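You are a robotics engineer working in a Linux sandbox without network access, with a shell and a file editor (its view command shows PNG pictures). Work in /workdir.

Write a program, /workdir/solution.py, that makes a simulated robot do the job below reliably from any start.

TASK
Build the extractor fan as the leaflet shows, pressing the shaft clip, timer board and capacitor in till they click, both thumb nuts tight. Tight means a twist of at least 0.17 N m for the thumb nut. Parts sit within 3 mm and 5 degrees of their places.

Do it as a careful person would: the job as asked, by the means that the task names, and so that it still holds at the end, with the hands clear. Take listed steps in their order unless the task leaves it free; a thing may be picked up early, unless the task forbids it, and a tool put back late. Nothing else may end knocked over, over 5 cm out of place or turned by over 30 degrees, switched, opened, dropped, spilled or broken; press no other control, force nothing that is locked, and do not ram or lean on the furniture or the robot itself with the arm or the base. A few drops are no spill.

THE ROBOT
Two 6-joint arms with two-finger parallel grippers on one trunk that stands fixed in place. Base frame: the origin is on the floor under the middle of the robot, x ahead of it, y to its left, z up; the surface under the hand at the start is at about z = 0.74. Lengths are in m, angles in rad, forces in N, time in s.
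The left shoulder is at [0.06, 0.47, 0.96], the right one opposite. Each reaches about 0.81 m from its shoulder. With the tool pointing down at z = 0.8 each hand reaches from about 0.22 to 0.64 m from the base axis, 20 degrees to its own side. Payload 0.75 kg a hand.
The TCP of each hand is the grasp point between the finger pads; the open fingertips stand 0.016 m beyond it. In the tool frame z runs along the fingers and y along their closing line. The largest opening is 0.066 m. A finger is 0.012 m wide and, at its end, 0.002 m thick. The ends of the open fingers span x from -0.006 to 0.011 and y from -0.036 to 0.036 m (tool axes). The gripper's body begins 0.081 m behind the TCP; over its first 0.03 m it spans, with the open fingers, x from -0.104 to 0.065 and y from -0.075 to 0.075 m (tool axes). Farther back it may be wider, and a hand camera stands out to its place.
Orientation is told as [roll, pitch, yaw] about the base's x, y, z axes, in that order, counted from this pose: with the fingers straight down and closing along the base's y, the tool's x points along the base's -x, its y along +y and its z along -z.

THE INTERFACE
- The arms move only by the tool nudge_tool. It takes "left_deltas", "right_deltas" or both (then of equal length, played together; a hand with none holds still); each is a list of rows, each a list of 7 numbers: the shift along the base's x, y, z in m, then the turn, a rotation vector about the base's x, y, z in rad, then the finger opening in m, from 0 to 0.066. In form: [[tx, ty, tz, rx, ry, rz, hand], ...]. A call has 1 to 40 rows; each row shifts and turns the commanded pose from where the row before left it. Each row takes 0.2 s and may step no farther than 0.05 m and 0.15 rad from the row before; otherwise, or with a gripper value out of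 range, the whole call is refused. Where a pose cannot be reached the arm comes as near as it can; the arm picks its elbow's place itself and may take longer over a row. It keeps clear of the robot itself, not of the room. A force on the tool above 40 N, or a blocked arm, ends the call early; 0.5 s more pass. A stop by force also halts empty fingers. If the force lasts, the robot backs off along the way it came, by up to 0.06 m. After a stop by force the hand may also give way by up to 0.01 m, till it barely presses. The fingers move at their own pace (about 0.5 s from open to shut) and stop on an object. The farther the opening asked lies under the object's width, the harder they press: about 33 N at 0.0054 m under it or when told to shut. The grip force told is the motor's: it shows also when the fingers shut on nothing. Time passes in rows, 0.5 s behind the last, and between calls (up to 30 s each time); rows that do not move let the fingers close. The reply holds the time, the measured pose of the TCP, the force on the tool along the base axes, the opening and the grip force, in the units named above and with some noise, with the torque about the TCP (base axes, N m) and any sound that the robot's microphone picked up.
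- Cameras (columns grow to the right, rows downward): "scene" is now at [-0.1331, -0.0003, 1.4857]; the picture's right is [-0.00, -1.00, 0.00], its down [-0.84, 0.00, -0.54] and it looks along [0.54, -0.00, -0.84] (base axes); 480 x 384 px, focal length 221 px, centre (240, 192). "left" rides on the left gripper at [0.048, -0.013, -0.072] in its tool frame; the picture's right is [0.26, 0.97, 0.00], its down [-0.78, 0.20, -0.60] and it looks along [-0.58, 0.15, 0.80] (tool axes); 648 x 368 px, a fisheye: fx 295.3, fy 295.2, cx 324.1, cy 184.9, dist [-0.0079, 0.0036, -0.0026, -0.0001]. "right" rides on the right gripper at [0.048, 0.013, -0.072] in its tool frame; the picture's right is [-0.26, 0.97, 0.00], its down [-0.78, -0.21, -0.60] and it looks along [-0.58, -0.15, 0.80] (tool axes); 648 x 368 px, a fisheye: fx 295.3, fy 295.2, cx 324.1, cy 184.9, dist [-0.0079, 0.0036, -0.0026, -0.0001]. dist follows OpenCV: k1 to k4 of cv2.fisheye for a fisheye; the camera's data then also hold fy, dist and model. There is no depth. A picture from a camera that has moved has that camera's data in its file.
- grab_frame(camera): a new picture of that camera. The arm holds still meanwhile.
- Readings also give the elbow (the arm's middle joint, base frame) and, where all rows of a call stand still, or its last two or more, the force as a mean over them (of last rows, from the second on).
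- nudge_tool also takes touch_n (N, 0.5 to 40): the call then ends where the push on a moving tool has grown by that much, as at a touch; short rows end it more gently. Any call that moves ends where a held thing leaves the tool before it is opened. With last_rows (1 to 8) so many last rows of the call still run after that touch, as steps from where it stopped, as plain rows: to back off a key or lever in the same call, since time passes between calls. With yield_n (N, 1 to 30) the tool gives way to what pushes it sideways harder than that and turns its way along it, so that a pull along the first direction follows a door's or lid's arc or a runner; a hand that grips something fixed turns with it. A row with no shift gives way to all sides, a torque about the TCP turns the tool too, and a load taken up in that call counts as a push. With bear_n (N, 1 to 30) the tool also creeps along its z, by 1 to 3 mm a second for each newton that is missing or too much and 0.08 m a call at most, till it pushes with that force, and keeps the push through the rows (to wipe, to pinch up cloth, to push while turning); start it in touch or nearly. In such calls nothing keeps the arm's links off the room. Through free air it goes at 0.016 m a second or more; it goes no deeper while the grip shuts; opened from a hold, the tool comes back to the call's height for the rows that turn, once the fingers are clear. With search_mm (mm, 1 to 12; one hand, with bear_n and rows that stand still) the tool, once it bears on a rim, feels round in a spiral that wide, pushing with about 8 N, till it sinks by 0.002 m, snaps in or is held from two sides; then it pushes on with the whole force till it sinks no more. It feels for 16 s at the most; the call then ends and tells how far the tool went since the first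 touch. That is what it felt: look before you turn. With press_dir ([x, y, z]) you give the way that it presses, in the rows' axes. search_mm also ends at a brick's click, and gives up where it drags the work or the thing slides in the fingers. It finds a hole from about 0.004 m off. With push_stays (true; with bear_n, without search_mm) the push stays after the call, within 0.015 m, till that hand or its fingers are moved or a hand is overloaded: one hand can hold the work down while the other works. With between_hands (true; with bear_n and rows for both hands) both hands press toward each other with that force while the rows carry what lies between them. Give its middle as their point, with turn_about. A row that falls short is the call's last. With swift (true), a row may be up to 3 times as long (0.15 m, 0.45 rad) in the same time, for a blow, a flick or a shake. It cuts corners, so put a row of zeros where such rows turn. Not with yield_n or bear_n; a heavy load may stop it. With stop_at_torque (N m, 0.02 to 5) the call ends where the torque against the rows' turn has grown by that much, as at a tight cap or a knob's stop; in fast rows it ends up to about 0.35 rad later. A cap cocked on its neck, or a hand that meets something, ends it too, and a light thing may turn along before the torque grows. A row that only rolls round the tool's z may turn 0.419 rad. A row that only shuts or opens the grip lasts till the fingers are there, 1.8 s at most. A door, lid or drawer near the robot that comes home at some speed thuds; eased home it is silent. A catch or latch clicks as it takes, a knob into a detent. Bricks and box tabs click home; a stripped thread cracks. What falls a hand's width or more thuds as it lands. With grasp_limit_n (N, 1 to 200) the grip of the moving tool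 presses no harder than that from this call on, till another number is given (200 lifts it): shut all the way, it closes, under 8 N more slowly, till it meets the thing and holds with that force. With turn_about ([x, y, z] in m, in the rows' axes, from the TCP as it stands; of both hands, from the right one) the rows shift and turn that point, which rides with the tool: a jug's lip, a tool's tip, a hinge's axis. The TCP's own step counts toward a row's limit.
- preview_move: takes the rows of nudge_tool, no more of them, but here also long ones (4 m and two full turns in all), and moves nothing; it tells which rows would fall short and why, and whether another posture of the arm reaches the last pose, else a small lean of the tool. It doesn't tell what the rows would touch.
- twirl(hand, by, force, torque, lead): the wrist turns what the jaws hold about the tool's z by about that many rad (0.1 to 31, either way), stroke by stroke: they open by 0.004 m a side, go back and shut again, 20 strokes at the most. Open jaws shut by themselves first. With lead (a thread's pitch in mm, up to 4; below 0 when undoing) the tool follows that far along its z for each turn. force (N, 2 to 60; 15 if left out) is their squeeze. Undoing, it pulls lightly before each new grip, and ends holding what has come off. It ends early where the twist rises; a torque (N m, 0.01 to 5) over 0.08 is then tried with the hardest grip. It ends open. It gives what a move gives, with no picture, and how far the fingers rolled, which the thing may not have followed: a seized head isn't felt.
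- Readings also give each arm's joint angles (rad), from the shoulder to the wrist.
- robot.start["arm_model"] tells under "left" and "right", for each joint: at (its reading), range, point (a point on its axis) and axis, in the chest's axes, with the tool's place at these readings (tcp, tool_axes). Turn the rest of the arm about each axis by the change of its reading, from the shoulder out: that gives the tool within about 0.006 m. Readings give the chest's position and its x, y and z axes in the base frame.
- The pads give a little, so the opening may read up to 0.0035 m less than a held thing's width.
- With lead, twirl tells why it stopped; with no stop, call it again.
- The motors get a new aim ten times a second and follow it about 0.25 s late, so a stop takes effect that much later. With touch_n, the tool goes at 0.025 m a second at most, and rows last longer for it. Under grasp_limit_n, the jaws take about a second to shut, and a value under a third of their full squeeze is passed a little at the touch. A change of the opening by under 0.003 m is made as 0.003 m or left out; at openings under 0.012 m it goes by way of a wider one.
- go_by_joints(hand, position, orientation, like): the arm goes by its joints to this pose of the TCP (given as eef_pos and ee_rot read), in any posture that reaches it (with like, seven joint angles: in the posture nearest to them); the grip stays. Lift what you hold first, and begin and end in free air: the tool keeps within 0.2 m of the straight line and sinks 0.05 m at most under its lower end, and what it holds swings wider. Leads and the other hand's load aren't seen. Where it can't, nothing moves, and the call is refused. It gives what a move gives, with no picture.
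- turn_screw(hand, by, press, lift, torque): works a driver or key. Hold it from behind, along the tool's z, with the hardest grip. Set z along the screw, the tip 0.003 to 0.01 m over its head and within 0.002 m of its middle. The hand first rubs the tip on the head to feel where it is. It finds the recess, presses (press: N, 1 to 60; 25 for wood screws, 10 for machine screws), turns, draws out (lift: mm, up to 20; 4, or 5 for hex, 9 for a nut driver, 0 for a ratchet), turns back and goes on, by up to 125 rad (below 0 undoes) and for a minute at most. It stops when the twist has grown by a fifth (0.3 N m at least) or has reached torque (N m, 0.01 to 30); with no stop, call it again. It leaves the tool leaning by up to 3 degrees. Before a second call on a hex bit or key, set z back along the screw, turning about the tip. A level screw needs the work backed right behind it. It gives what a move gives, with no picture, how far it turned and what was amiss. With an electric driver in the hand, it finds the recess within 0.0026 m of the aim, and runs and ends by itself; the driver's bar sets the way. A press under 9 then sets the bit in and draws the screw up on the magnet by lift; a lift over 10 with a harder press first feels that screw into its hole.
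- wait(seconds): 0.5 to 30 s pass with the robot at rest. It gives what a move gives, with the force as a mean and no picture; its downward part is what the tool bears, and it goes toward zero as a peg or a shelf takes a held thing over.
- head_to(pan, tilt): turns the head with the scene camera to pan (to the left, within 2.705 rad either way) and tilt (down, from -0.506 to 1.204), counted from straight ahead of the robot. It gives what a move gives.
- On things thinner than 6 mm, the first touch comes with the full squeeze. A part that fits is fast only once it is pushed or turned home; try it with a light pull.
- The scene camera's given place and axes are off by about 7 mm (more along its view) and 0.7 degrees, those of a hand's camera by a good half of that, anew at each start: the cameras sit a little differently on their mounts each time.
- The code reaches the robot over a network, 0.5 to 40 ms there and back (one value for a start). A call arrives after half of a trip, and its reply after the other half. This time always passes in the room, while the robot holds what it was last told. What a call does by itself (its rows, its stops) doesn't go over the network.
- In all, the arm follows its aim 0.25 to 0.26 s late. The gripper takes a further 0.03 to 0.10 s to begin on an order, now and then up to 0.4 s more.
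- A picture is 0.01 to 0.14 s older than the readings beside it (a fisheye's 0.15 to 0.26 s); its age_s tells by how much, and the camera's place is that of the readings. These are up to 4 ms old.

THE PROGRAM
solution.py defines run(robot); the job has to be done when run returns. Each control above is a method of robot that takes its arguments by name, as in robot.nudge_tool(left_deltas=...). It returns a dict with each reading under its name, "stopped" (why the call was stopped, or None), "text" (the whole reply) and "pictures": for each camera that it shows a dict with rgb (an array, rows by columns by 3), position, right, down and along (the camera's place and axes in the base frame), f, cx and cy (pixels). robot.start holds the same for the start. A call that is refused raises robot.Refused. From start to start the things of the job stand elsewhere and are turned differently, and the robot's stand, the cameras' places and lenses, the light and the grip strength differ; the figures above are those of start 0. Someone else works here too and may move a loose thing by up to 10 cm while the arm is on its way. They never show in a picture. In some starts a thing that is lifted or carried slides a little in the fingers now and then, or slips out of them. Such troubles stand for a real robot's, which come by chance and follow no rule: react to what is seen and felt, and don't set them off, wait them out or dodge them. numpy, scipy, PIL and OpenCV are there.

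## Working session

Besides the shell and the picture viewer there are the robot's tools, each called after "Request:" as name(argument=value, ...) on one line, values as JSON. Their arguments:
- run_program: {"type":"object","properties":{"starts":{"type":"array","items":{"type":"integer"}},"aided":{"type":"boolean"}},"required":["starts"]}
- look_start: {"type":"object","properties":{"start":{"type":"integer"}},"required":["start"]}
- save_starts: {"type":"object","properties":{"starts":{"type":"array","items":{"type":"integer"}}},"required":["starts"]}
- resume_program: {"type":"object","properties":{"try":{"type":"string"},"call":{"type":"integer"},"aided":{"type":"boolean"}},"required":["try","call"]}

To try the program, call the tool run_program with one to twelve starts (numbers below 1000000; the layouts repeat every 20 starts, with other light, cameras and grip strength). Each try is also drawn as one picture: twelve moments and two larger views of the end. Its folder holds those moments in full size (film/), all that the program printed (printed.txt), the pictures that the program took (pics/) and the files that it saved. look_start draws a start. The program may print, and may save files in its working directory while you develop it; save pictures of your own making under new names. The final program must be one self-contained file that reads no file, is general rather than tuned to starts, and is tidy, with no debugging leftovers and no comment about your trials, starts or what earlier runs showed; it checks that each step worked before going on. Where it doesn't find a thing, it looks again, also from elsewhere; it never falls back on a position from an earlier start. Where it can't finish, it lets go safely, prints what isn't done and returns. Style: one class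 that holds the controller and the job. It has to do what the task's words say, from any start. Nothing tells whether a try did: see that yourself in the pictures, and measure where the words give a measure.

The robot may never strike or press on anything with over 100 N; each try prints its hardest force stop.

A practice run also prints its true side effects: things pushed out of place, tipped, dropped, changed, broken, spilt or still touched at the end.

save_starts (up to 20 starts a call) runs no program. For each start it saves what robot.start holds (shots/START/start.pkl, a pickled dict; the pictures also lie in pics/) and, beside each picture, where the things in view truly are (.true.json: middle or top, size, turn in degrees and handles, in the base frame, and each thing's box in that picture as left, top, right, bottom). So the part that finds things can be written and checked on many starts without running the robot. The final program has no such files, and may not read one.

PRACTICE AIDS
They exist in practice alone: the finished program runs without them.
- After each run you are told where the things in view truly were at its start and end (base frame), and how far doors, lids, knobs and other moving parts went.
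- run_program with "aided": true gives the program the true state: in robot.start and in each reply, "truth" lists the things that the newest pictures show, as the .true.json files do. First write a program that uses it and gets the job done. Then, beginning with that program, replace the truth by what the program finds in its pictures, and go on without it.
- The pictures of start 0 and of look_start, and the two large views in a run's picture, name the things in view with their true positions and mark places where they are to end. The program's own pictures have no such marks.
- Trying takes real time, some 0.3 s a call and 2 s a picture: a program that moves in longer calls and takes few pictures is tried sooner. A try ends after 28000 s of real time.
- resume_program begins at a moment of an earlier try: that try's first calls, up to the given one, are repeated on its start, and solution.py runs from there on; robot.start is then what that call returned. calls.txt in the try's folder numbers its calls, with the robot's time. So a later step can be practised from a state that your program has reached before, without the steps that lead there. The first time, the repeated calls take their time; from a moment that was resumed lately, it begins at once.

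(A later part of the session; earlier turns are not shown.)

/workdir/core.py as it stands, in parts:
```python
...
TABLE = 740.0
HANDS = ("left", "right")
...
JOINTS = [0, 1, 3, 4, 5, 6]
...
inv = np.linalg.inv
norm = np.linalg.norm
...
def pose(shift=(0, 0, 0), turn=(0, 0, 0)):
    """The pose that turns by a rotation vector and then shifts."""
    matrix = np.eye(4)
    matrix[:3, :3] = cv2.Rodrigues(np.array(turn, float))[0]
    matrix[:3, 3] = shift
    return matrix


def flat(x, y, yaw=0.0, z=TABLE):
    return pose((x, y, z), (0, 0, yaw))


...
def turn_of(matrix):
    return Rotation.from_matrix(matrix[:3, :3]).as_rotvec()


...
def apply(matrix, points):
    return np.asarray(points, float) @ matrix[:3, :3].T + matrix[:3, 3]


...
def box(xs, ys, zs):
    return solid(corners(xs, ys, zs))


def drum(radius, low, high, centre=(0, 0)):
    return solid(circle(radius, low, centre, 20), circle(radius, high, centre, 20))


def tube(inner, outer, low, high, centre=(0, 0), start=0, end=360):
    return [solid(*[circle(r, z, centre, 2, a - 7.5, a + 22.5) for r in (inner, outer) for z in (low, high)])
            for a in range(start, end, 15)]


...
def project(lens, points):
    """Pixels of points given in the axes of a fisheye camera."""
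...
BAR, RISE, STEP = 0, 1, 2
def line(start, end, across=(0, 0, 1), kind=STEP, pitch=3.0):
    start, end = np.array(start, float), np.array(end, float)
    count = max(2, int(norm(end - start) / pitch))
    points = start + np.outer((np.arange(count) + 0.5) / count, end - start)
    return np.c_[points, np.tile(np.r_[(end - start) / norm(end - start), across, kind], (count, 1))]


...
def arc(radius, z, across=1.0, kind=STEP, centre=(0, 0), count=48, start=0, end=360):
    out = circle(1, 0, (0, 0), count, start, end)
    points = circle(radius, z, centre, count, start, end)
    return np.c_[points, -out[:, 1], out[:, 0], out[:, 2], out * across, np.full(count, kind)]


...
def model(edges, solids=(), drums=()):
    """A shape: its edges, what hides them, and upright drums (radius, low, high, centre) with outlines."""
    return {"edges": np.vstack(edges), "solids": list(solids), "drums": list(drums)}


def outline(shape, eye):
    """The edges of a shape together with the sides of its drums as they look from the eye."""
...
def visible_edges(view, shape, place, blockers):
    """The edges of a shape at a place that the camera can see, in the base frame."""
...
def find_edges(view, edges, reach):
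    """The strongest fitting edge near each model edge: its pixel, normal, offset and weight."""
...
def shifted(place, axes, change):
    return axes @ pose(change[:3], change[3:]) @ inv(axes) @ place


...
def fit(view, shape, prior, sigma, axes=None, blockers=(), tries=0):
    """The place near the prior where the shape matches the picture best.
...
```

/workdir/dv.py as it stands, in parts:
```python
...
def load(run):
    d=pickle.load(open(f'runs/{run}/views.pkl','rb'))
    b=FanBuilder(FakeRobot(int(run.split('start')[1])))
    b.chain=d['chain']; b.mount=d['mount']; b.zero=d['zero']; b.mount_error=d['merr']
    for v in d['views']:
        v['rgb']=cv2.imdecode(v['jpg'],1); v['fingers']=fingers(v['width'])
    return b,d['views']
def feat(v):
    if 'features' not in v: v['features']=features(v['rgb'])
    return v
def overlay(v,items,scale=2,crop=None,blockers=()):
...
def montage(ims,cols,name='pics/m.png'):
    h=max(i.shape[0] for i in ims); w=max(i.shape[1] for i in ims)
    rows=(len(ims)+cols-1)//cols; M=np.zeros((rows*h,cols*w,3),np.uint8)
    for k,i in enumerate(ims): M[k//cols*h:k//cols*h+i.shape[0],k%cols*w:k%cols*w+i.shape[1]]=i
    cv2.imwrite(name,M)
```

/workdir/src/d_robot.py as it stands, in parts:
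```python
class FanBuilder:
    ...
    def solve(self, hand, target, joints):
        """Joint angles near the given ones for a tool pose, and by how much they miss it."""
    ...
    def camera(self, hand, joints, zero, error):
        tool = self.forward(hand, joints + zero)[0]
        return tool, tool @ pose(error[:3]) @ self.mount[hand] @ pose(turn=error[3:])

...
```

```bash
cd /workdir; for s in 16 12 19; do echo == $s; cut -c1-220 runs/008_start$s/out.txt; done
```

```text
== 16
[0 0s] [365.49 133.6 ]
[3 6s] left True [  0.     5.91   3.86 -43.49 -10.2   -5.43] [ 0.27 -0.12  2.76] [-0.17  0.98  0.89] [370.5 138.6]
[5 9s] left True [ -0.02   4.37   4.53 -43.84  -5.31  -0.5 ] [ 1.4  -1.53  3.  ] [-3.04  0.42  0.72] [368.24 139.48]
[7 14s] left True [  0.26   0.67   1.99 -43.55   1.57  12.44] [ 0.91 -2.34  5.15] [-3.09  0.73  0.91] [368.3  139.09]
[9 17s] left True [ -0.52  -3.2   11.47 -47.25  -1.01  39.8 ] [ 1.29 -2.41  4.24] [-3.15 -1.17 -1.28] [367.37 142.22]
[11 21s] left True [ -0.73  -1.57  10.88 -47.43  -2.24  41.11] [ 1.22 -2.39  3.69] [-2.79 -0.87 -1.09] [367.77 142.14]
[13 28s] left True [ -0.15   0.04   7.43 -45.47   0.35  37.04] [ 1.43 -2.26  3.9 ] [-3.77 -1.09 -1.2 ] [367.6  141.43]
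[15 35s] left True [ -0.44   0.54   7.03 -45.62  -0.08  34.91] [ 0.97 -1.97  3.81] [-2.98 -1.63 -1.6 ] [368.1  141.12]
[17 43s] left True [ -0.54   0.71   6.53 -45.57  -0.    37.23] [ 0.82 -2.25  3.89] [-2.9  -1.03 -1.11] [368.32 140.92]
[20 53s] right True [  9.76   0.81   0.35 -18.67  24.05  69.81] [-1.75  0.85 -0.35] [ 1.71 -2.12 -0.09] [362.96 135.96]
[22 57s] right True [  7.84   0.67   0.27 -19.39  22.2   75.2 ] [ 0.85  3.26 -0.5 ] [ 3.92 -1.73 -0.25] [361.19 134.35]
[24 62s] right True [  7.34   6.19  -1.98 -19.42  22.49  76.53] [ 1.65  4.84 -2.91] [ 0.77 -2.32 -1.13] [360.12 133.35]
[26 65s] right True [  5.46  10.26  -5.18 -18.83  19.22  69.58] [ 1.28  4.84 -4.31] [ 2.09 -3.25 -2.05] [361.13 134.17]
[28 68s] right True [  5.25   5.32  -0.6  -17.37  18.41  70.07] [ 1.2   4.93 -2.81] [ 2.44 -4.25 -2.82] [360.9  133.98]
[30 74s] right True [  4.87   1.15   2.99 -18.47  18.91  65.55] [ 1.3   4.84 -1.4 ] [ 2.   -3.21 -2.14] [360.7  133.58]
[31 79s] [3.06 3.56 3.32 5.71 2.68 3.55 2.97 1.5  5.11 4.02 2.79 2.47 3.12 2.98]
[514 844s] rms [1.68 1.55 2.1  0.51 0.45 0.91 5.31] max [4.91 6.19 5.49 1.4  1.67 3.7  6.  ]
[514 844s] [[ -1.87  23.23   9.84   1.93 -36.11  -8.2 ]
 [  5.38  16.15   5.99   2.71   3.25   4.64]] [[ 12.96   3.3   19.64  -6.11 -31.51  27.46]
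 [  4.8   13.28   4.41   1.01   2.59   6.34]]
[514 844s] cpu 11.2
== 12
[0 0s] [385.25  77.39]
[3 6s] left True [ -0.    -3.09  -2.28  -2.33 -23.54  -0.21] [-0.11  0.   -0.82] [-1.09 -0.13 -0.08] [391.14  72.65]
[5 9s] left True [  0.07  -3.97  -1.86  -5.17 -16.44  37.46] [ 3.16  0.47 -0.91] [-6.77  2.29  0.19] [390.42  78.16]
[7 14s] left True [ -0.11  -3.62   0.86  -2.51 -18.8   27.83] [ 3.49  0.57 -1.61] [-9.43  2.84  0.81] [389.71  78.19]
[9 17s] left True [ -0.05  -3.85   5.26  -2.41 -22.67  53.2 ] [ 3.7  -0.09 -2.71] [-9.87  3.65  0.9 ] [389.2   78.83]
[11 21s] left True [ -0.05  -1.95   3.83  -2.44 -23.06  55.28] [ 3.68 -0.18 -3.24] [-9.74  4.1   1.21] [389.48  78.64]
[13 27s] left True [ -0.55  -0.81   3.25  -2.46 -23.77  53.9 ] [ 3.72 -0.2  -3.6 ] [-9.65  3.86  1.08] [389.69  78.49]
[15 35s] left True [ -0.47  -0.55   2.67  -2.29 -23.91  52.22] [ 3.55 -0.   -3.51] [-9.06  3.64  0.91] [389.9   78.21]
[17 43s] left True [ -0.66  -1.14   2.97  -2.23 -24.1   53.87] [ 3.45 -0.27 -3.35] [-8.92  4.37  1.51] [390.03  78.18]
[20 53s] right True [-21.28   1.94   1.32  22.25  16.2  -16.49] [ 0.14 -0.7   0.39] [0.93 0.89 0.46] [385.73  74.61]
[22 56s] right True [-21.34   2.42   1.07  32.43  23.58 -16.09] [-1.53 -2.46  0.39] [-7.09 -4.64 -3.2 ] [386.17  74.97]
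[24 61s] right True [-20.19   4.55  -7.35  27.45  31.53 -13.21] [-1.54 -2.46  1.82] [-10.12  -0.8   -0.26] [386.07  74.94]
[26 65s] right True [-19.56   7.79  -7.12  25.86  26.45 -10.47] [-1.63 -2.82 -0.1 ] [-9.52  0.99  1.27] [386.76  75.62]
[28 68s] right True [-19.26   4.72  -5.02  26.3   27.71  -8.76] [-1.55 -2.81  1.07] [-10.32   0.82   1.19] [386.44  75.36]
[30 74s] right True [-19.32   3.72  -4.38  25.94  27.57  -9.58] [-1.67 -2.91  1.38] [-9.69  1.21  1.49] [386.49  75.39]
[32 80s] right True [-18.98   2.33  -2.95  25.95  27.    -9.94] [-1.67 -3.03  1.61] [-9.13  0.7   1.14] [386.38  75.28]
[34 89s] right True [-19.15   2.49  -2.76  26.22  26.86  -9.4 ] [-1.71 -2.79  1.48] [-9.23  0.3   0.77] [386.28  75.21]
[35 94s] [2.01 1.8  1.53 2.62 2.42 2.46 2.22 2.37 5.38 1.8  2.68 3.36 1.75 2.1  3.5  2.46]
[467 804s] rms [1.59 1.4  1.77 0.53 0.51 0.65 4.68] max [5.86 4.42 4.39 1.71 1.46 1.78 6.  ]
[467 804s] [[  2.77   0.13   8.96  -0.3  -19.72   7.9 ]
 [  4.85  12.34   5.27   1.92   1.51   5.28]] [[ -4.76   9.2    9.76   3.79 -23.24  -4.11]
 [  4.85  13.98   6.55   2.54   1.31   4.83]]
[467 804s] cpu 12.49
== 19
[0 0s] [360.5 162. ]
[3 6s] left True [ 0.    2.77  1.89 -6.64 -6.91 -0.87] [ 0.14 -0.01  1.41] [-0.02  0.09  0.08] [361.78 163.37]
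[5 9s] left True [ 0.03  5.85  1.21 -0.65 -4.93  2.29] [-0.46 -2.09  0.77] [-5.36  3.58  3.35] [360.31 161.42]
[7 14s] left True [ 0.39  5.87  4.07 -1.64 -6.27 38.42] [-1.25 -2.81 -0.06] [-5.44  3.83  2.84] [360.65 162.13]
[9 17s] left True [-0.07  1.17  4.53 -0.14 -0.45 40.39] [-1.05 -3.09  1.75] [-6.34  4.51  3.37] [359.66 162.8 ]
[11 21s] left True [-0.88  1.37  2.88 -1.23  1.79 43.9 ] [-0.76 -3.15  2.18] [-7.68  3.99  2.87] [360.08 163.18]
[13 28s] left True [-0.38  2.26  0.86 -0.3   2.47 42.52] [-0.56 -3.13  2.42] [-8.03  4.32  3.13] [360.04 162.62]
[15 35s] left True [-0.73  2.19  0.67 -0.11  2.3  42.02] [-0.64 -3.16  2.55] [-7.66  4.31  3.15] [360.2  162.53]
[17 43s] left True [-0.87  2.09  0.96 -0.36  2.05 40.55] [-0.57 -2.91  2.56] [-7.56  3.98  2.86] [360.2  162.76]
[20 53s] right True [-17.29   2.3    1.12  26.4  -16.49  31.74] [ 0.54 -0.32  0.95] [-0.48  0.44  1.38] [364.87 167.4 ]
[22 56s] right True [ -9.13   3.03   1.19  24.82 -13.74  48.81] [ 3.77 -2.58  0.68] [-5.15  1.48  3.72] [362.12 164.64]
[24 61s] right True [ -8.02   1.08   3.22  24.11 -10.66  53.56] [ 3.91 -2.28  1.36] [-8.32  1.52  3.78] [361.39 163.97]
[26 65s] right True [ -8.95   2.6    4.26  25.24 -14.15  51.94] [ 3.86 -2.39  0.25] [-8.17  1.82  4.  ] [361.7  164.33]
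[28 68s] right True [ -9.09  -2.42   9.14  26.71 -14.08  53.12] [ 3.76 -2.23  1.47] [-7.94  1.1   3.43] [361.3  163.95]
[30 73s] right True [ -8.57   1.59   5.37  27.24 -14.19  56.58] [ 4.04 -2.02  0.51] [-9.13  0.44  2.99] [361.35 164.15]
[31 78s] [3.34 0.89 4.23 2.96 3.12 2.48 2.05 3.15 1.69 2.93 2.13 2.61 3.44 3.7 ]
[427 727s] rms [1.52 1.25 1.87 0.55 0.32 0.48 4.59] max [4.6  2.91 5.28 1.81 0.77 1.65 6.  ]
[427 727s] [[ -5.64  -3.68   7.79  -2.98 -19.43  -0.03]
 [  5.1   10.96   6.11   2.88   1.53   6.93]] [[ -1.32  11.    14.11   0.01 -37.32   2.41]
 [  5.08  14.19   6.63   1.08   1.6    3.68]]
[427 727s] cpu 11.03
```

```bash
cd /workdir && cat > t9.py <<'E'
from dv import *
for run in('008_start16','008_start19'):
  b,V=load(run)
  for h in HANDS:
    D=[];Q=[];Q2=[]
    for v in V:
        if v['hand']!=h: continue
        p=v['pic']
        T,C=b.camera(h,v['joints'],np.zeros(6),np.zeros(6))
        R=np.transpose([p[k] for k in('right','down','along')])
        D.append(np.r_[(np.array(p['position'])*1000-C[:3,3])@T[:3,:3],Rotation.from_matrix(R@C[:3,:3].T).as_rotvec()@T[:3,:3]*1000])
        Cp=pose(np.array(p['position'])*1000,Rotation.from_matrix(R).as_rotvec())
        qj=np.array(v['read'][h+'_joint angles'])[JOINTS]
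        Q.append((v['joints']-qj)*1000); Q2.append((b.solve(h,Cp@inv(b.mount[h]),qj)[0]-qj)*1000)
    print(h,np.mean(D,0),np.std(D,0)); print('  q',np.mean(Q,0),np.std(Q,0)); print('  q2',np.mean(Q2,0),np.std(Q2,0))
print(V[5]['read'])
E
python3 t9.py
```

```text
left [-0.25  0.2  -0.29 -0.03 -1.66  0.52] [0.16 0.15 0.16 1.42 1.44 0.59]
  q [-0.66  0.74 -1.14 -0.52  0.55 -0.02] [0.75 0.85 1.1  1.06 1.32 1.21]
  q2 [-1.1   0.24 -2.02  1.05  2.77 -1.99] [0.96 0.98 1.32 2.74 1.92 2.29]
right [-0.17 -0.21 -0.12 -1.43 -0.63  1.11] [0.15 0.2  0.14 1.37 1.22 0.59]
  q [ 0.    0.97 -1.91  0.28  0.8  -0.37] [0.74 1.19 1.93 1.55 1.48 1.7 ]
  q2 [-0.67  1.28 -3.08  2.29  2.48 -0.88] [0.87 1.58 2.86 2.57 2.29 2.97]
left [ 0.06 -0.1   0.16  1.24 -0.21  0.17] [0.15 0.13 0.19 1.28 1.32 0.53]
  q [-0.13 -0.13  0.32 -0.62 -0.29  0.35] [0.68 0.91 1.23 1.48 1.36 1.47]
  q2 [ 0.21  0.49 -0.08 -1.28  0.35  0.71] [0.62 0.72 1.08 2.09 1.66 2.33]
right [ 0.08  0.3   0.33  1.5  -1.67  0.87] [0.1  0.18 0.14 1.1  1.23 0.74]
  q [ 0.26  0.5  -0.61  0.18  0.14 -0.28] [0.56 0.9  1.62 1.32 1.15 1.47]
  q2 [ 0.49  0.15  1.32 -0.   -2.77  0.98] [0.71 1.8  2.93 3.1  2.71 3.27]
{'left_eef_pos': [0.3553, 0.2542, 0.8894], 'left_ee_rot': [0.025, -0.429, -1.538], 'left_ft_force': [0.0, -0.2, 0.5], 'left_torque': [0.01, 0.02, 0.02], 'left_width': 0.0661, 'left_finger_force': 0.0, 'left_joint angles': [0.433, 0.07, 0.0, 2.162, 0.55, 0.763, -1.475], 'left_elbow': [0.133, 0.436, 1.2552], 'left_mean force': [-0.31, -0.57, 0.95], "left joints allow a turn about the tool's z of": [1.571, -4.538]}
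```

```bash
cd /workdir && cat > t10.py <<'E'
from dv import *
names=sys.argv[2:]; b,V=load(sys.argv[1]); ims=[]
NM={'housing':'fan housing','flap':'draught flap','mount':'rubber motor mount','motor':'fan motor','impeller':'blue impeller','ring':'grey inlet ring','filter':'round lint filter','cover':'grille cover','clip':'red shaft clip','board':'timer board','capacitor':'capacitor','nut':'thumb nut'}
for n in names:
    k=0
    for v in V:
        if v.get('name')!=n: continue
        k+=1
        if k not in (1,2,3,4): continue
        t=[t for t in v['truth'] if t['name']==NM[n]][0]
        c=apply(inv(v['camera']),np.array(t['centre'])*1000); u=project(v['lens'],c)
        r=max(t['size'])*1000*0.75/norm(c)*295; s=300/(2*r)
        M=np.array([[-s,0,150+s*u[0]],[0,-s,150+s*u[1]]])
        ims.append(cv2.warpAffine(v['rgb'][...,::-1],M,(300,300),flags=cv2.INTER_CUBIC))
    while len(ims)%4: ims.append(np.zeros((300,300,3),np.uint8))
montage(ims,4)
E
python3 t10.py 008_start12 mount motor clip nut
```

```text
(no output)
```

View /workdir/pics/m.png

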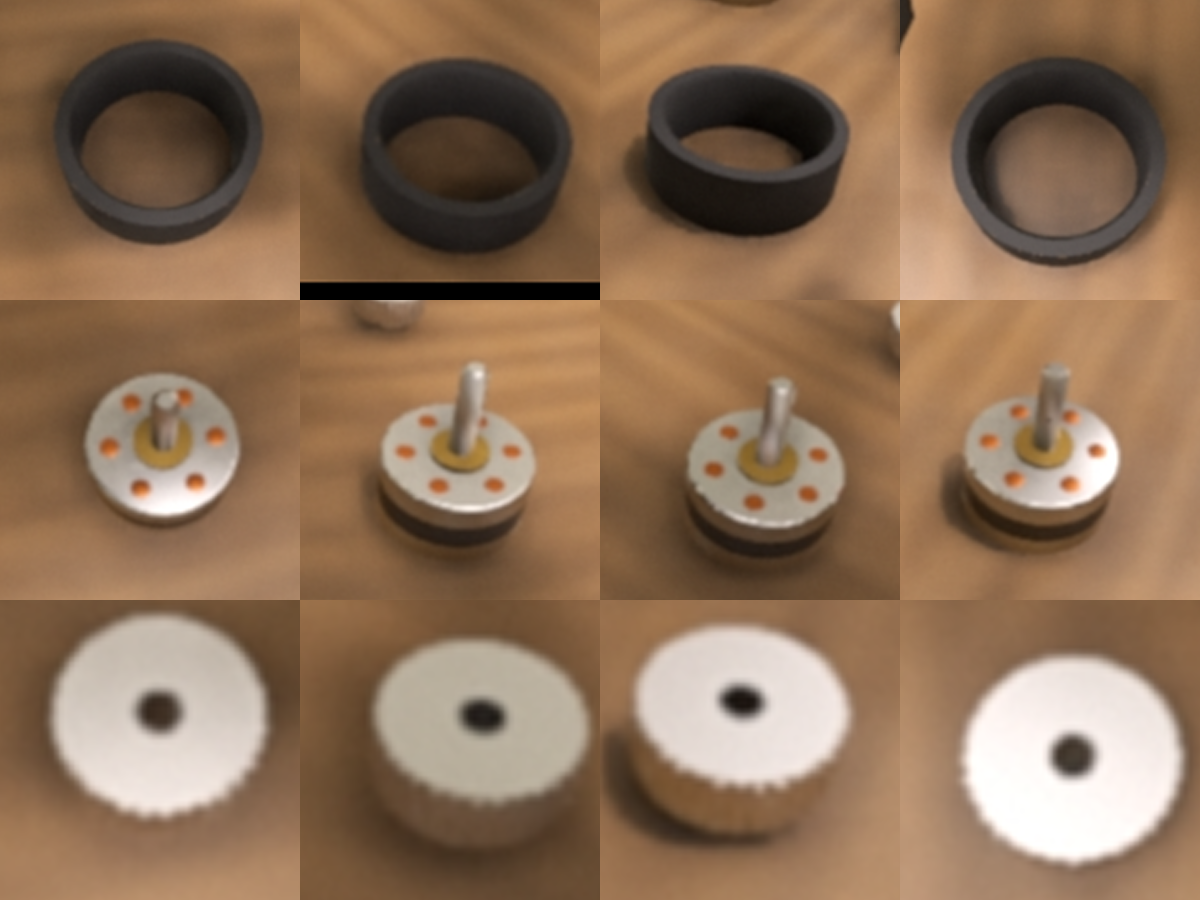

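```bash
cd /workdir && python3 t10.py 008_start19 clip ring capacitor filter && cp pics/m.png pics/m1.png && python3 t10.py 008_start12 impeller cover flap board
```

```text
(no output)
```

View /workdir/pics/m1.png

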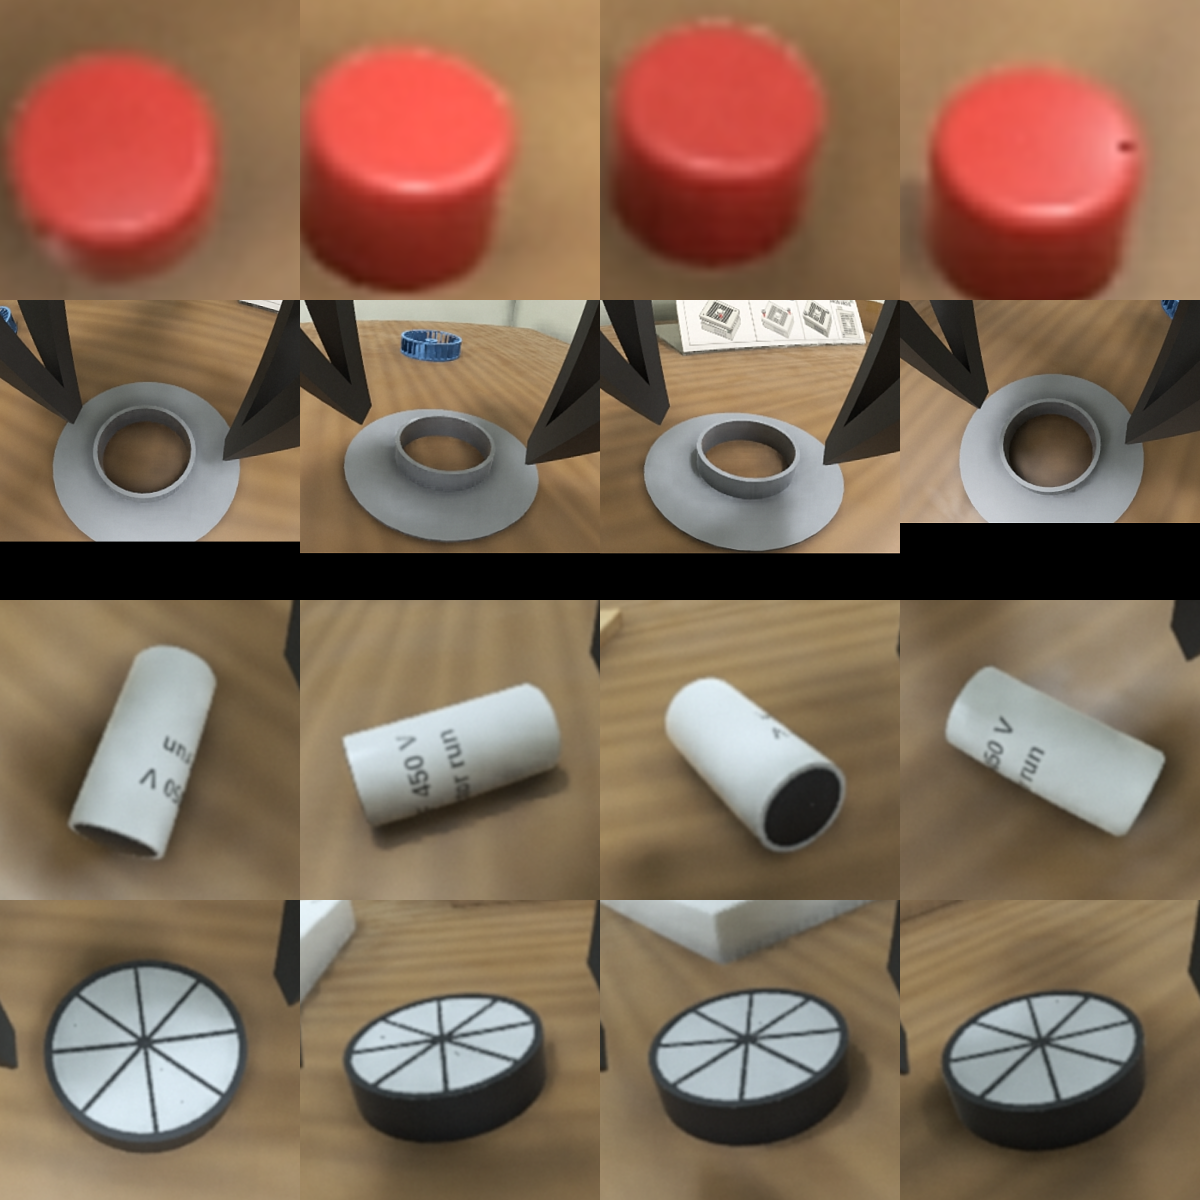

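View /workdir/pics/m.png

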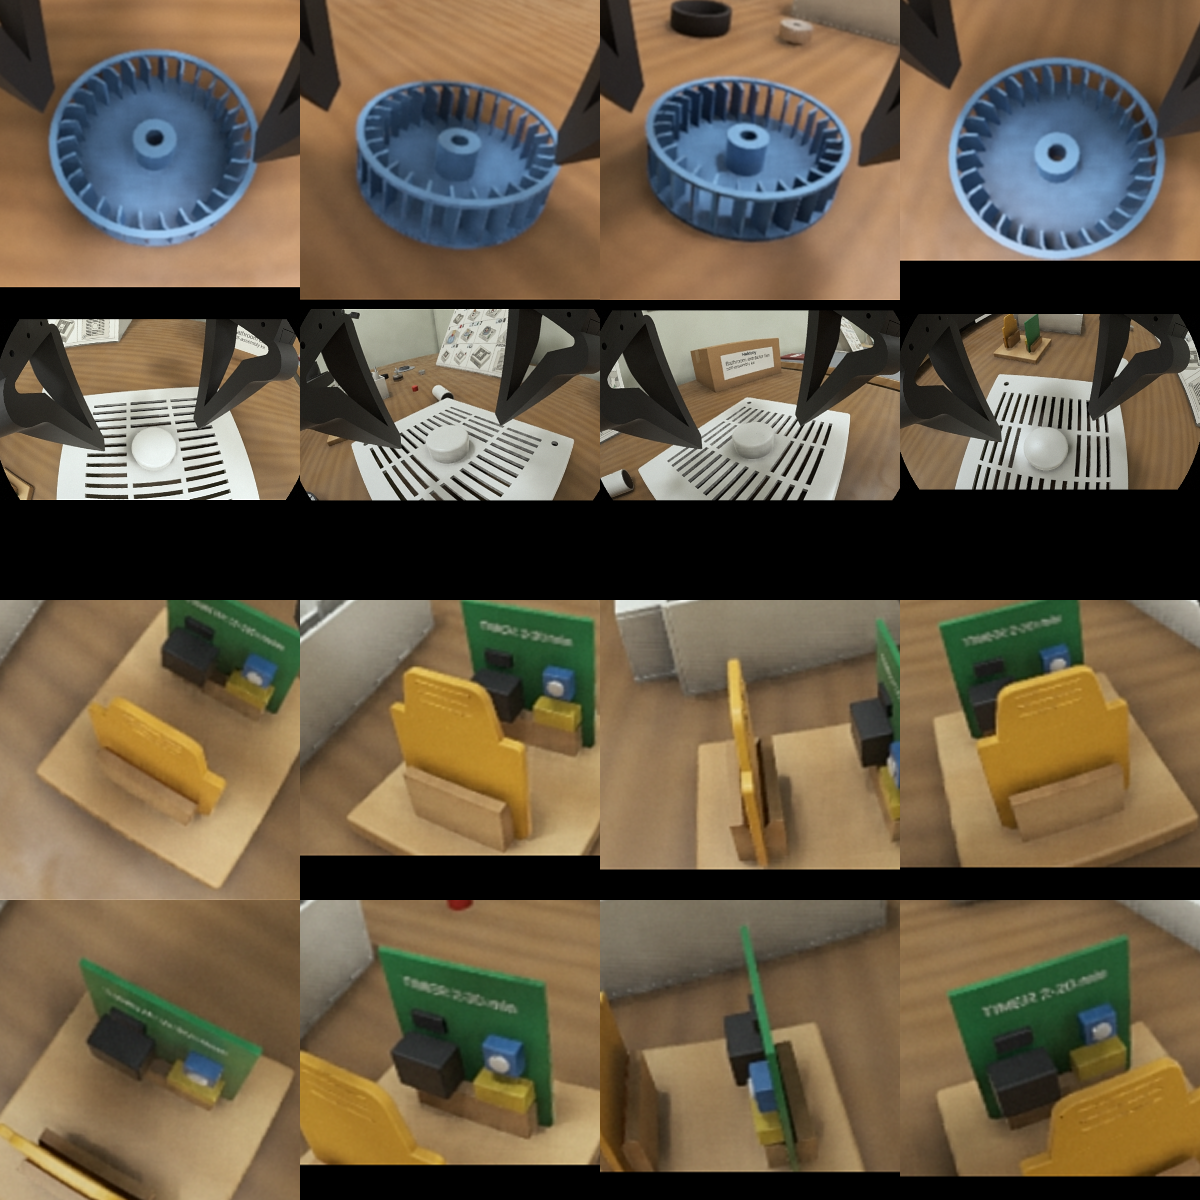

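```bash
cd /workdir && cat > pfit.py <<'E'
from dv import *
NM={'housing':'fan housing','flap':'draught flap','mount':'rubber motor mount','motor':'fan motor','impeller':'blue impeller','ring':'grey inlet ring','filter':'round lint filter','cover':'grille cover','clip':'red shaft clip','board':'timer board','capacitor':'capacitor','nut':'thumb nut'}
RUNS={r:load(r) for r in('008_start16','008_start12','008_start19')}
def tplace(v,n):
    ts=[t for t in v['truth'] if t['name']==NM[n]]
    if not ts: return None
    t=min(ts,key=lambda t:norm(np.array(t['centre'])*1000-v['tool'][:3,3])); c=np.array(t['centre'])*1000
    return flat(c[0],c[1],np.radians(t['yaw']),750. if n in('flap','board') else TABLE)
def bundle(n,make,P,free,sig=(4,4,1,.3,.3,2),pre=np.eye(4),show=8,zoom=4,size=300,views=None):
    items=[]
    for r,(b,V) in RUNS.items():
        for v in V:
            if v.get('name')!=(views or n): continue
            T=tplace(v,n)
            if T is None: continue
            T=T@pre; feat(v); f=fit(v,make(P),T,np.array(sig),axes=pose(T[:3,3]),tries=900); items.append([r,v,f['place'],T])
    runs=sorted({i[0] for i in items})
    for it,reach in enumerate((5,4,3,2,2,2)):
        rows=[];rhs=[]; N=len(free)+6*len(items)+6*len(runs)
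        sh=make(P); shs=[make({**P,k:P[k]+1e-4}) for k in free]
        for j,(r,v,T,T0) in enumerate(items):
            eye=apply(inv(T),v['camera'][:3,3]); E=outline(sh,eye); W=visible_edges(v,sh,T,())
            if len(W)<5: continue
            own=apply(inv(T),W[:,:3]); idx=np.array([np.argmin(norm(E[:,:3]-p,axis=1)) for p in own])
            tg,nm,off,w=find_edges(v,W,reach); w=np.sqrt(w/(1+(off/(0.35*reach))**2)**2)/0.4
            L=inv(v['camera']); pr=lambda X:(project(v['lens'],apply(L,X))*nm).sum(1); p0=pr(W[:,:3])
            A=np.zeros((len(W),N))
            for k,s2 in enumerate(shs):
                E2=outline(s2,eye)
                if len(E2)==len(E): A[:,k]=(pr(apply(T,E2[idx,:3]))-p0)/1e-4
            ax=pose(T[:3,3])
            for k in range(6):
                d=np.zeros(6); d[k]=1e-5; A[:,len(free)+6*j+k]=(pr(apply(shifted(T,ax,d),own))-p0)/1e-5
            rows.append(A*w[:,None]); rhs.append(off*w)
            cur=np.r_[T[:3,3]-T0[:3,3],turn_of(T@inv(T0))]; s=np.array([.4,.4,.4,.003,.003,.003]); B=np.zeros((6,N))
            B[:,len(free)+6*j:][:,:6]=np.diag(1/s); B[:,len(free)+6*len(items)+6*runs.index(r):][:,:6]=-np.diag(1/s); rows.append(B); rhs.append(-cur/s)
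        B=np.zeros((6*len(runs),N)); B[:,-6*len(runs):]=np.diag(1/np.tile(np.r_[sig[:3],np.radians(sig[3:])],len(runs))); rows.append(B); rhs.append(np.zeros(len(B)))
        B=np.zeros((len(free),N)); B[:,:len(free)]=np.eye(len(free))/2; rows.append(B); rhs.append(np.zeros(len(B)))
        x=np.linalg.lstsq(np.vstack(rows),np.concatenate(rhs),rcond=None)[0]
        for k,f in enumerate(free): P[f]+=x[k]
        for j,i in enumerate(items): i[2]=shifted(i[2],pose(i[2][:3,3]),x[len(free)+6*j:][:6])
    print(n,len(items),{k:round(float(v),2) for k,v in P.items()})
    for r in runs:
        D=np.array([np.r_[i[2][:3,3]-i[3][:3,3],np.degrees(turn_of(i[2]@inv(i[3])))] for i in items if i[0]==r]); print('  ',r,D.mean(0),D.std(0))
    sel=np.linspace(0,len(items)-1,show).astype(int)
    return [overlay(items[k][1],[(make(P),items[k][2])],zoom,(size,size)) for k in sel]
E
cat > t11.py <<'E'
from pfit import *
O=np.zeros(2); ims=[]
ims+=bundle('mount',lambda p:model([arc(p['R'],p['h']),arc(p['R'],0),arc(p['r'],0),arc(p['r'],p['h'])],tube(p['r'],p['R'],0,p['h']),[(p['R'],0,p['h'],O)]),dict(R=23,r=18.5,h=17),['R','r','h'],show=4,zoom=3)
ims+=bundle('motor',lambda p:model([arc(p['R'],p['h']),arc(p['b'],p['bh']),arc(p['R'],p['z1']),arc(p['R'],p['z2']),arc(p['s'],p['sh'],count=10)],[drum(p['R'],0,p['h']),drum(p['s'],0,p['sh'])],[(p['s'],p['h']+2,p['sh'],O),(p['R'],0,p['h'],O)]),dict(R=18,h=20,b=6.5,bh=21,z1=6,z2=14,s=2.5,sh=46),['R','h','b','bh','z1','z2','s','sh'],show=4,zoom=3)
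ims+=bundle('nut',lambda p:model([arc(p['R'],p['h'],-1,RISE),arc(p['r'],p['h'],1,RISE,count=12)],[drum(p['R'],0,p['h'])]),dict(R=12,r=2.5,h=14),['R','r','h'],show=4)
ims+=bundle('clip',lambda p:model([arc(p['R'],p['h']),arc(p['R'],0)],[drum(p['R'],0,p['h'])],[(p['R'],0,p['h'],O)]),dict(R=7.5,h=12),['R','h'],show=4,zoom=6)
montage(ims,4)
E
time python3 t11.py
```

```text
mount 15 {'R': 22.9, 'r': 19.03, 'h': 17.53}
   008_start12 [ 2.25 -2.49 -1.9  -0.12 -0.25 -0.02] [0.19 0.23 0.36 0.18 0.06 0.  ]
   008_start16 [-4.93  0.32 -2.7   0.51 -0.29 -0.01] [0.3  0.45 0.17 0.18 0.11 0.  ]
   008_start19 [-1.02  3.02 -1.62 -0.05 -0.   -0.05] [0.33 0.3  0.17 0.2  0.12 0.  ]
motor 16 {'R': 17.92, 'h': 18.36, 'b': 7.01, 'bh': 19.34, 'z1': 5.16, 'z2': 11.86, 's': 2.9, 'sh': 43.57}
   008_start12 [ 2.76 -3.96 -0.14 -0.32 -0.61  0.03] [0.16 0.18 0.49 0.13 0.16 0.  ]
   008_start16 [-3.79 -0.36  0.01 -0.25  0.05  0.05] [0.43 0.17 0.2  0.1  0.1  0.  ]
   008_start19 [-1.5   2.17  0.13 -0.06  0.01  0.03] [0.36 0.22 0.48 0.12 0.1  0.  ]
nut 16 {'R': 12.29, 'r': 2.41, 'h': 12.18}
   008_start12 [ 2.37 -2.15  0.72 -0.18 -0.04  0.01] [0.18 0.24 0.11 0.03 0.02 0.  ]
   008_start16 [-4.14 -2.01 -0.47 -0.13  0.19  0.  ] [0.17 0.2  0.19 0.04 0.02 0.  ]
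   008_start19 [-0.46  1.94 -0.26  0.1   0.12  0.  ] [0.11 0.28 0.17 0.02 0.02 0.  ]
clip 6 {'R': 7.28, 'h': 11.2}
   008_start19 [ 0.31  3.   -1.27  0.31  0.42 -0.01] [0.19 0.19 0.26 0.04 0.02 0.  ]
real	0m7.120s
user	0m8.579s
sys	0m0.419s
```

View /workdir/pics/m.png

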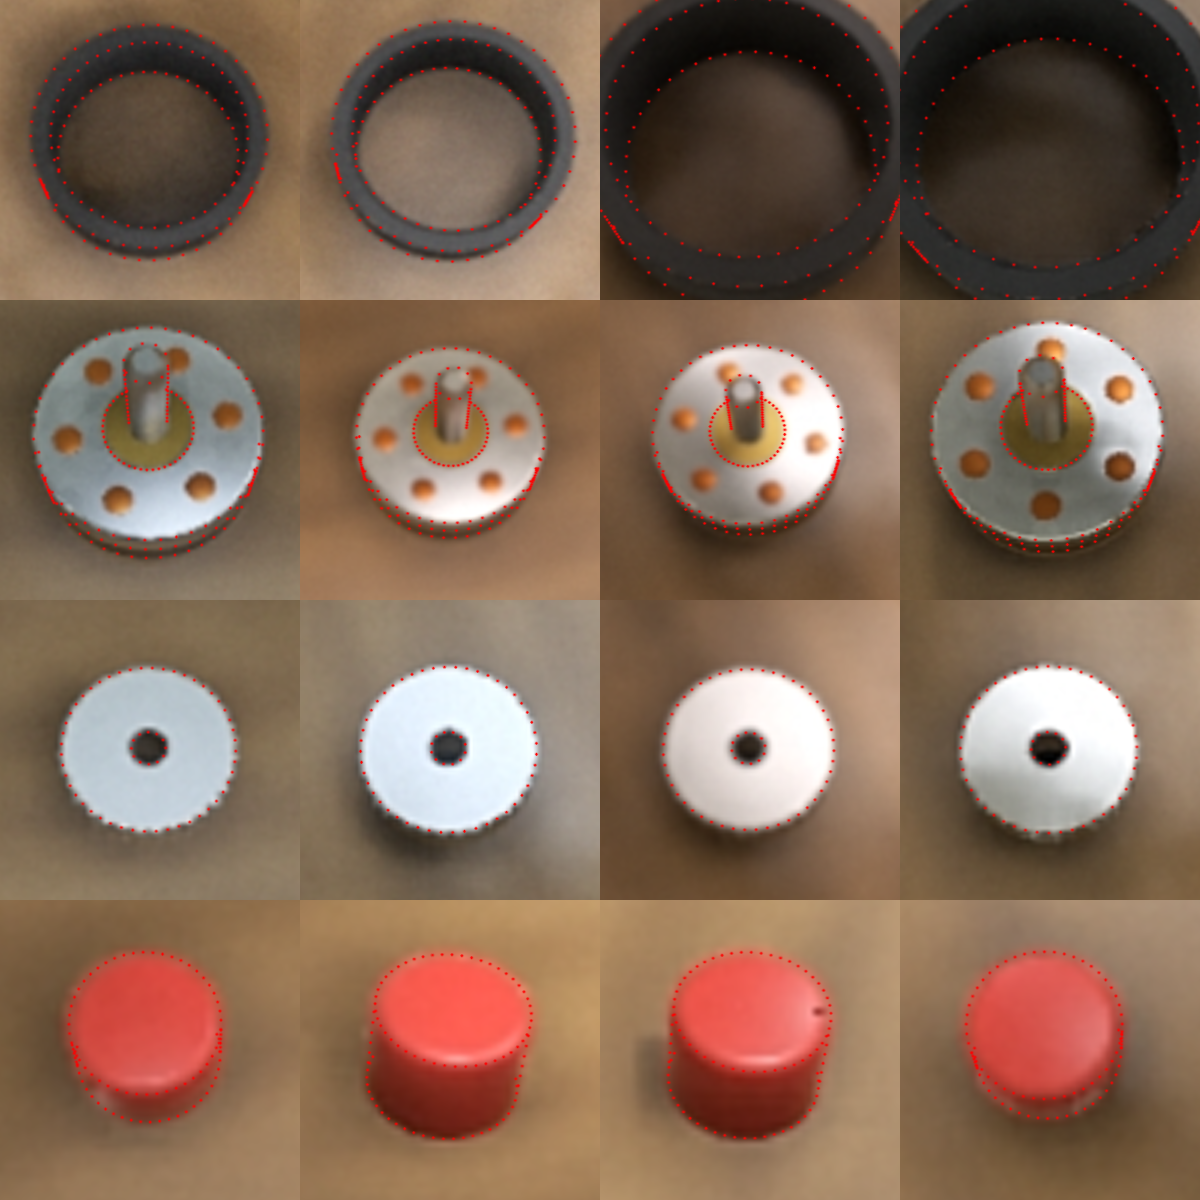

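```bash
cd /workdir && sed -i 's/return flat(c\[0\],c\[1\],np.radians(t\[.yaw.\]),750. if n in(.flap.,.board.) else TABLE)/return flat(c[0],c[1],np.radians(t["yaw"]),(750. if n in("flap","board") else TABLE)-2)/' pfit.py && cat > t12.py <<'E'
from pfit import *
O=np.zeros(2); ims=[]
ims+=bundle('ring',lambda p:model([arc(p['R'],p['t']),arc(p['c'],p['h']),arc(p['r'],p['h']),arc(p['r'],0),arc(p['c'],p['t'])],tube(p['r'],p['c'],0,p['h']),[(p['c'],p['t'],p['h'],O)]),dict(R=53,t=2,c=26,r=24,h=14),['R','t','c','r','h'],show=4,zoom=1.2)
ims+=bundle('filter',lambda p:model([arc(p['R'],p['h']),arc(p['r'],p['h'],-1,RISE),arc(p['R'],0)],[drum(p['R'],0,p['h'])],[(p['R'],0,p['h'],O)]),dict(R=29,r=26.5,h=14),['R','r','h'],show=4,zoom=2)
ims+=bundle('impeller',lambda p:model([arc(p['R'],p['h'],-1,STEP),arc(p['r'],p['h'],1,RISE),arc(p['b'],p['bh'],-1,RISE,count=24),arc(p['s'],p['bh'],1,RISE,count=12),arc(p['R'],0),arc(p['b'],p['t'],count=24)],[drum(p['b'],0,p['bh']),*tube(31,p['R']-1,0,p['h']-1),drum(p['R'],0,p['t'])],[(p['b'],p['t'],p['bh'],O)]),dict(R=38,r=35,h=21,b=8,bh=17,s=3,t=2),['R','r','h','b','bh','s','t'],show=4,zoom=1.7)
def cap(p):
    return model([arc(p['R'],p['h']),arc(p['R'],0),arc(p['r'],p['h'],1,RISE)],[drum(p['R'],0,p['h'])],[(p['R'],0,p['h'],O)])
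for r,(b,V) in RUNS.items():
    print([ (t['yaw'],t['tilt'],t['size'],t['centre']) for t in V[-1]['truth']+V[16]['truth']+V[15]['truth']+V[14]['truth'] if t['name']=='capacitor'][:1])
ims+=bundle('capacitor',cap,dict(R=12.5,r=10.5,h=54),['R','r','h'],pre=pose((0,0,12.5),(0,np.pi/2,0))@pose((0,0,-27)),show=4,zoom=2)
montage(ims,4)
E
time python3 t12.py
```

```text
ring 15 {'R': 53.33, 't': 2.43, 'c': 26.15, 'r': 23.75, 'h': 13.93}
   008_start12 [ 3.48 -4.18  0.63 -0.1  -0.08  0.12] [0.24 0.24 0.17 0.07 0.07 0.  ]
   008_start16 [-3.82 -1.84  0.32 -0.24  0.14  0.03] [0.33 0.25 0.15 0.04 0.05 0.  ]
   008_start19 [-1.66  2.81  0.28 -0.04  0.09 -0.04] [0.23 0.14 0.12 0.05 0.1  0.  ]
filter 16 {'R': 29.02, 'r': 26.53, 'h': 14.05}
   008_start12 [-2.55 -1.88  1.3  -0.13  0.03  0.13] [0.2  0.21 0.16 0.06 0.06 0.  ]
   008_start16 [-4.45 -0.34 -0.17  0.1  -0.11  0.08] [0.27 0.41 0.21 0.09 0.12 0.  ]
   008_start19 [ 1.11  1.78 -1.43 -0.14  0.09  0.07] [0.43 0.24 0.61 0.15 0.12 0.  ]
impeller 13 {'R': 38.33, 'r': 35.46, 'h': 20.85, 'b': 8.02, 'bh': 15.81, 's': 3.13, 't': 2.05}
   008_start12 [ 3.07 -1.85  0.64 -0.08 -0.09 -0.  ] [0.16 0.39 0.13 0.13 0.11 0.  ]
   008_start16 [-2.24 -1.34  0.49 -0.32 -0.09 -0.03] [0.48 0.27 0.36 0.07 0.12 0.  ]
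   008_start19 [-2.    3.06  0.48  0.05 -0.04 -0.01] [0.21 0.08 0.05 0.07 0.08 0.  ]
[(170.0, 90, [0.025, 0.025, 0.054], [0.503, 0.101, 0.752])]
[(86.0, 90, [0.025, 0.025, 0.054], [0.571, -0.113, 0.752])]
[(19.0, 90, [0.025, 0.025, 0.054], [0.342, -0.109, 0.752])]
capacitor 14 {'R': 12.74, 'r': 11.0, 'h': 54.2}
   008_start12 [ 0.01 -4.82  0.36 -0.24  0.02 -0.4 ] [0.42 0.48 0.49 0.07 0.01 0.09]
   008_start16 [-4.48 -2.28 -0.15 -0.06 -0.32 -0.72] [0.32 0.43 0.39 0.02 0.12 0.2 ]
   008_start19 [ 0.38  0.8  -0.46 -0.14  0.38  0.69] [0.42 0.25 0.2  0.03 0.09 0.22]
real	0m9.552s
user	0m11.052s
sys	0m0.481s
```

View /workdir/pics/m.png

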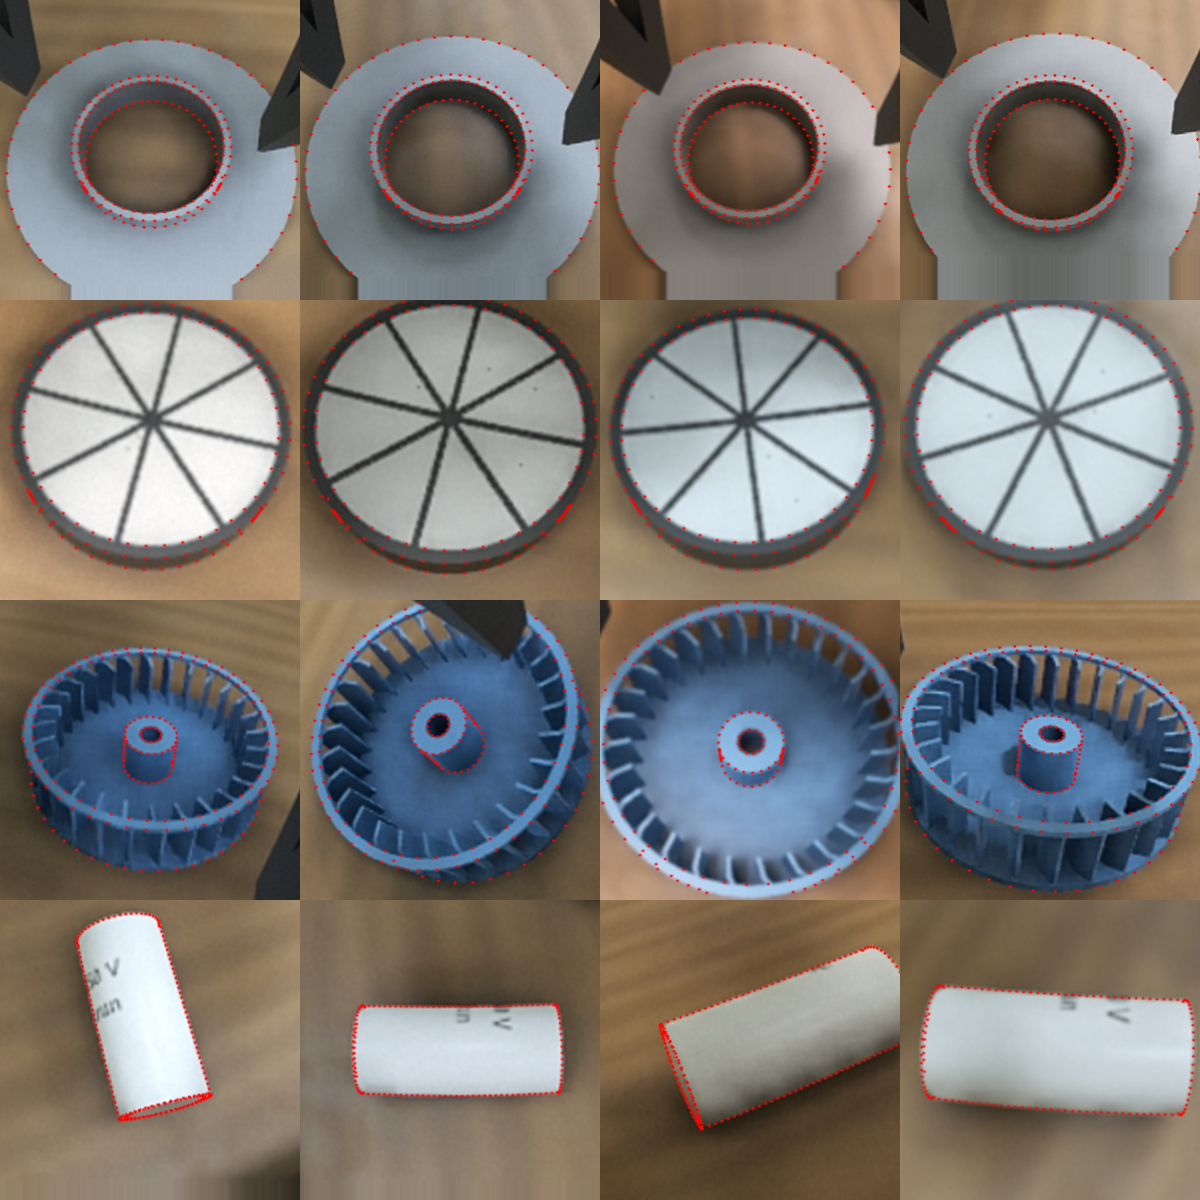

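```bash
cd /workdir && cat > t13.py <<'E'
from pfit import *
O=np.zeros(2); ims=[]
def plate(pts,t,axis):
    out=[]
    for s in(-1,1):
        P=[(a,s*t,z) if axis==0 else (s*t,a,z) for a,z in pts]
        out+= [line(a,b,pitch=2.01) for a,b in zip(P,P[1:])]
    return out
def flap(p):
    w,h,a,H,t=p['w'],p['h'],p['a'],p['H'],p['t']; e=[]
    for s in(-1,1):
        e+=plate([(s*w,1),(s*w,h),(s*(a+1),h)],t,0)+plate([(s*a,h+1),(s*a,H-5)],t,0)
    e+=plate([(5-a,H),(a-5,H)],t,0)
    return model(e,[box((-w,w),(-t,t),(0,h)),box((-a,a),(-t,t),(0,H))])
ims+=bundle('flap',flap,dict(w=23,h=43,a=17,H=62,t=1.5),['w','h','a','H','t'],sig=(4,4,1,2,2,2),show=6,zoom=2.5,size=400)
def board(p):
    w,H,t=p['w'],p['H'],p['t']
    return model(plate([(-w,1),(-w,H),(w,H),(w,1)],t,1),[box((-t,t),(-w,w),(0,H)),box((0,12),(-22,22),(0,25))])
ims+=bundle('board',board,dict(w=25,H=58,t=0.8),['w','H','t'],sig=(4,4,1,2,2,2),pre=pose((-5.5,0,0)),show=6,zoom=2.5,size=400)
montage(ims,3)
for r,(b,V) in RUNS.items():
    print([(t['name'],t['yaw'],t['tilt'],t['size'],t['centre']) for t in [v for v in V if v.get('name')=='flap'][0]['truth'] if t['name'] in('timer board','draught flap','small slotted holder')])
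E
time python3 t13.py
```

```text
flap 15 {'w': 22.63, 'h': 44.78, 'a': 16.2, 'H': 61.99, 't': 1.41}
   008_start12 [-0.59 -2.39  0.2   0.22 -0.18 -0.63] [0.32 0.33 0.19 0.12 0.1  0.1 ]
   008_start16 [-4.75 -0.39  0.22  0.43 -0.12 -0.42] [0.26 0.34 0.78 0.17 0.18 0.09]
   008_start19 [ 0.66  1.2  -0.48 -0.13  0.28 -0.18] [0.33 0.27 1.02 0.11 0.19 0.19]
board 15 {'w': 24.74, 'H': 60.16, 't': 0.91}
   008_start12 [ 1.16 -3.26  0.14  0.09 -1.97 -0.67] [0.55 0.55 1.18 0.1  0.27 0.21]
   008_start16 [-3.86 -1.05  1.09 -0.29 -2.01 -0.38] [0.45 0.92 1.18 0.21 0.27 0.21]
   008_start19 [ 1.33  0.83 -1.5  -0.79 -1.69 -0.23] [0.25 0.5  0.69 0.07 0.02 0.1 ]
[('draught flap', -101.0, 0, [0.046, 0.003, 0.062], [0.433, -0.056, 0.781]), ('timer board', 169.0, 2, [0.013, 0.05, 0.058], [0.474, -0.064, 0.779]), ('small slotted holder', -101.0, 0, [0.08, 0.09, 0.032], [0.456, -0.061, 0.756])]
[('draught flap', -87.0, 0, [0.046, 0.003, 0.062], [0.365, -0.104, 0.781]), ('timer board', -177.0, 2, [0.013, 0.05, 0.058], [0.406, -0.102, 0.779]), ('small slotted holder', -87.0, 0, [0.08, 0.09, 0.032], [0.388, -0.103, 0.756])]
[('draught flap', -112.0, 0, [0.046, 0.003, 0.062], [0.444, -0.008, 0.781]), ('timer board', 158.0, 2, [0.013, 0.05, 0.058], [0.483, -0.024, 0.779]), ('small slotted holder', -112.0, 0, [0.08, 0.09, 0.032], [0.466, -0.017, 0.756])]
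real	0m4.469s
user	0m4.980s
sys	0m0.319s
```

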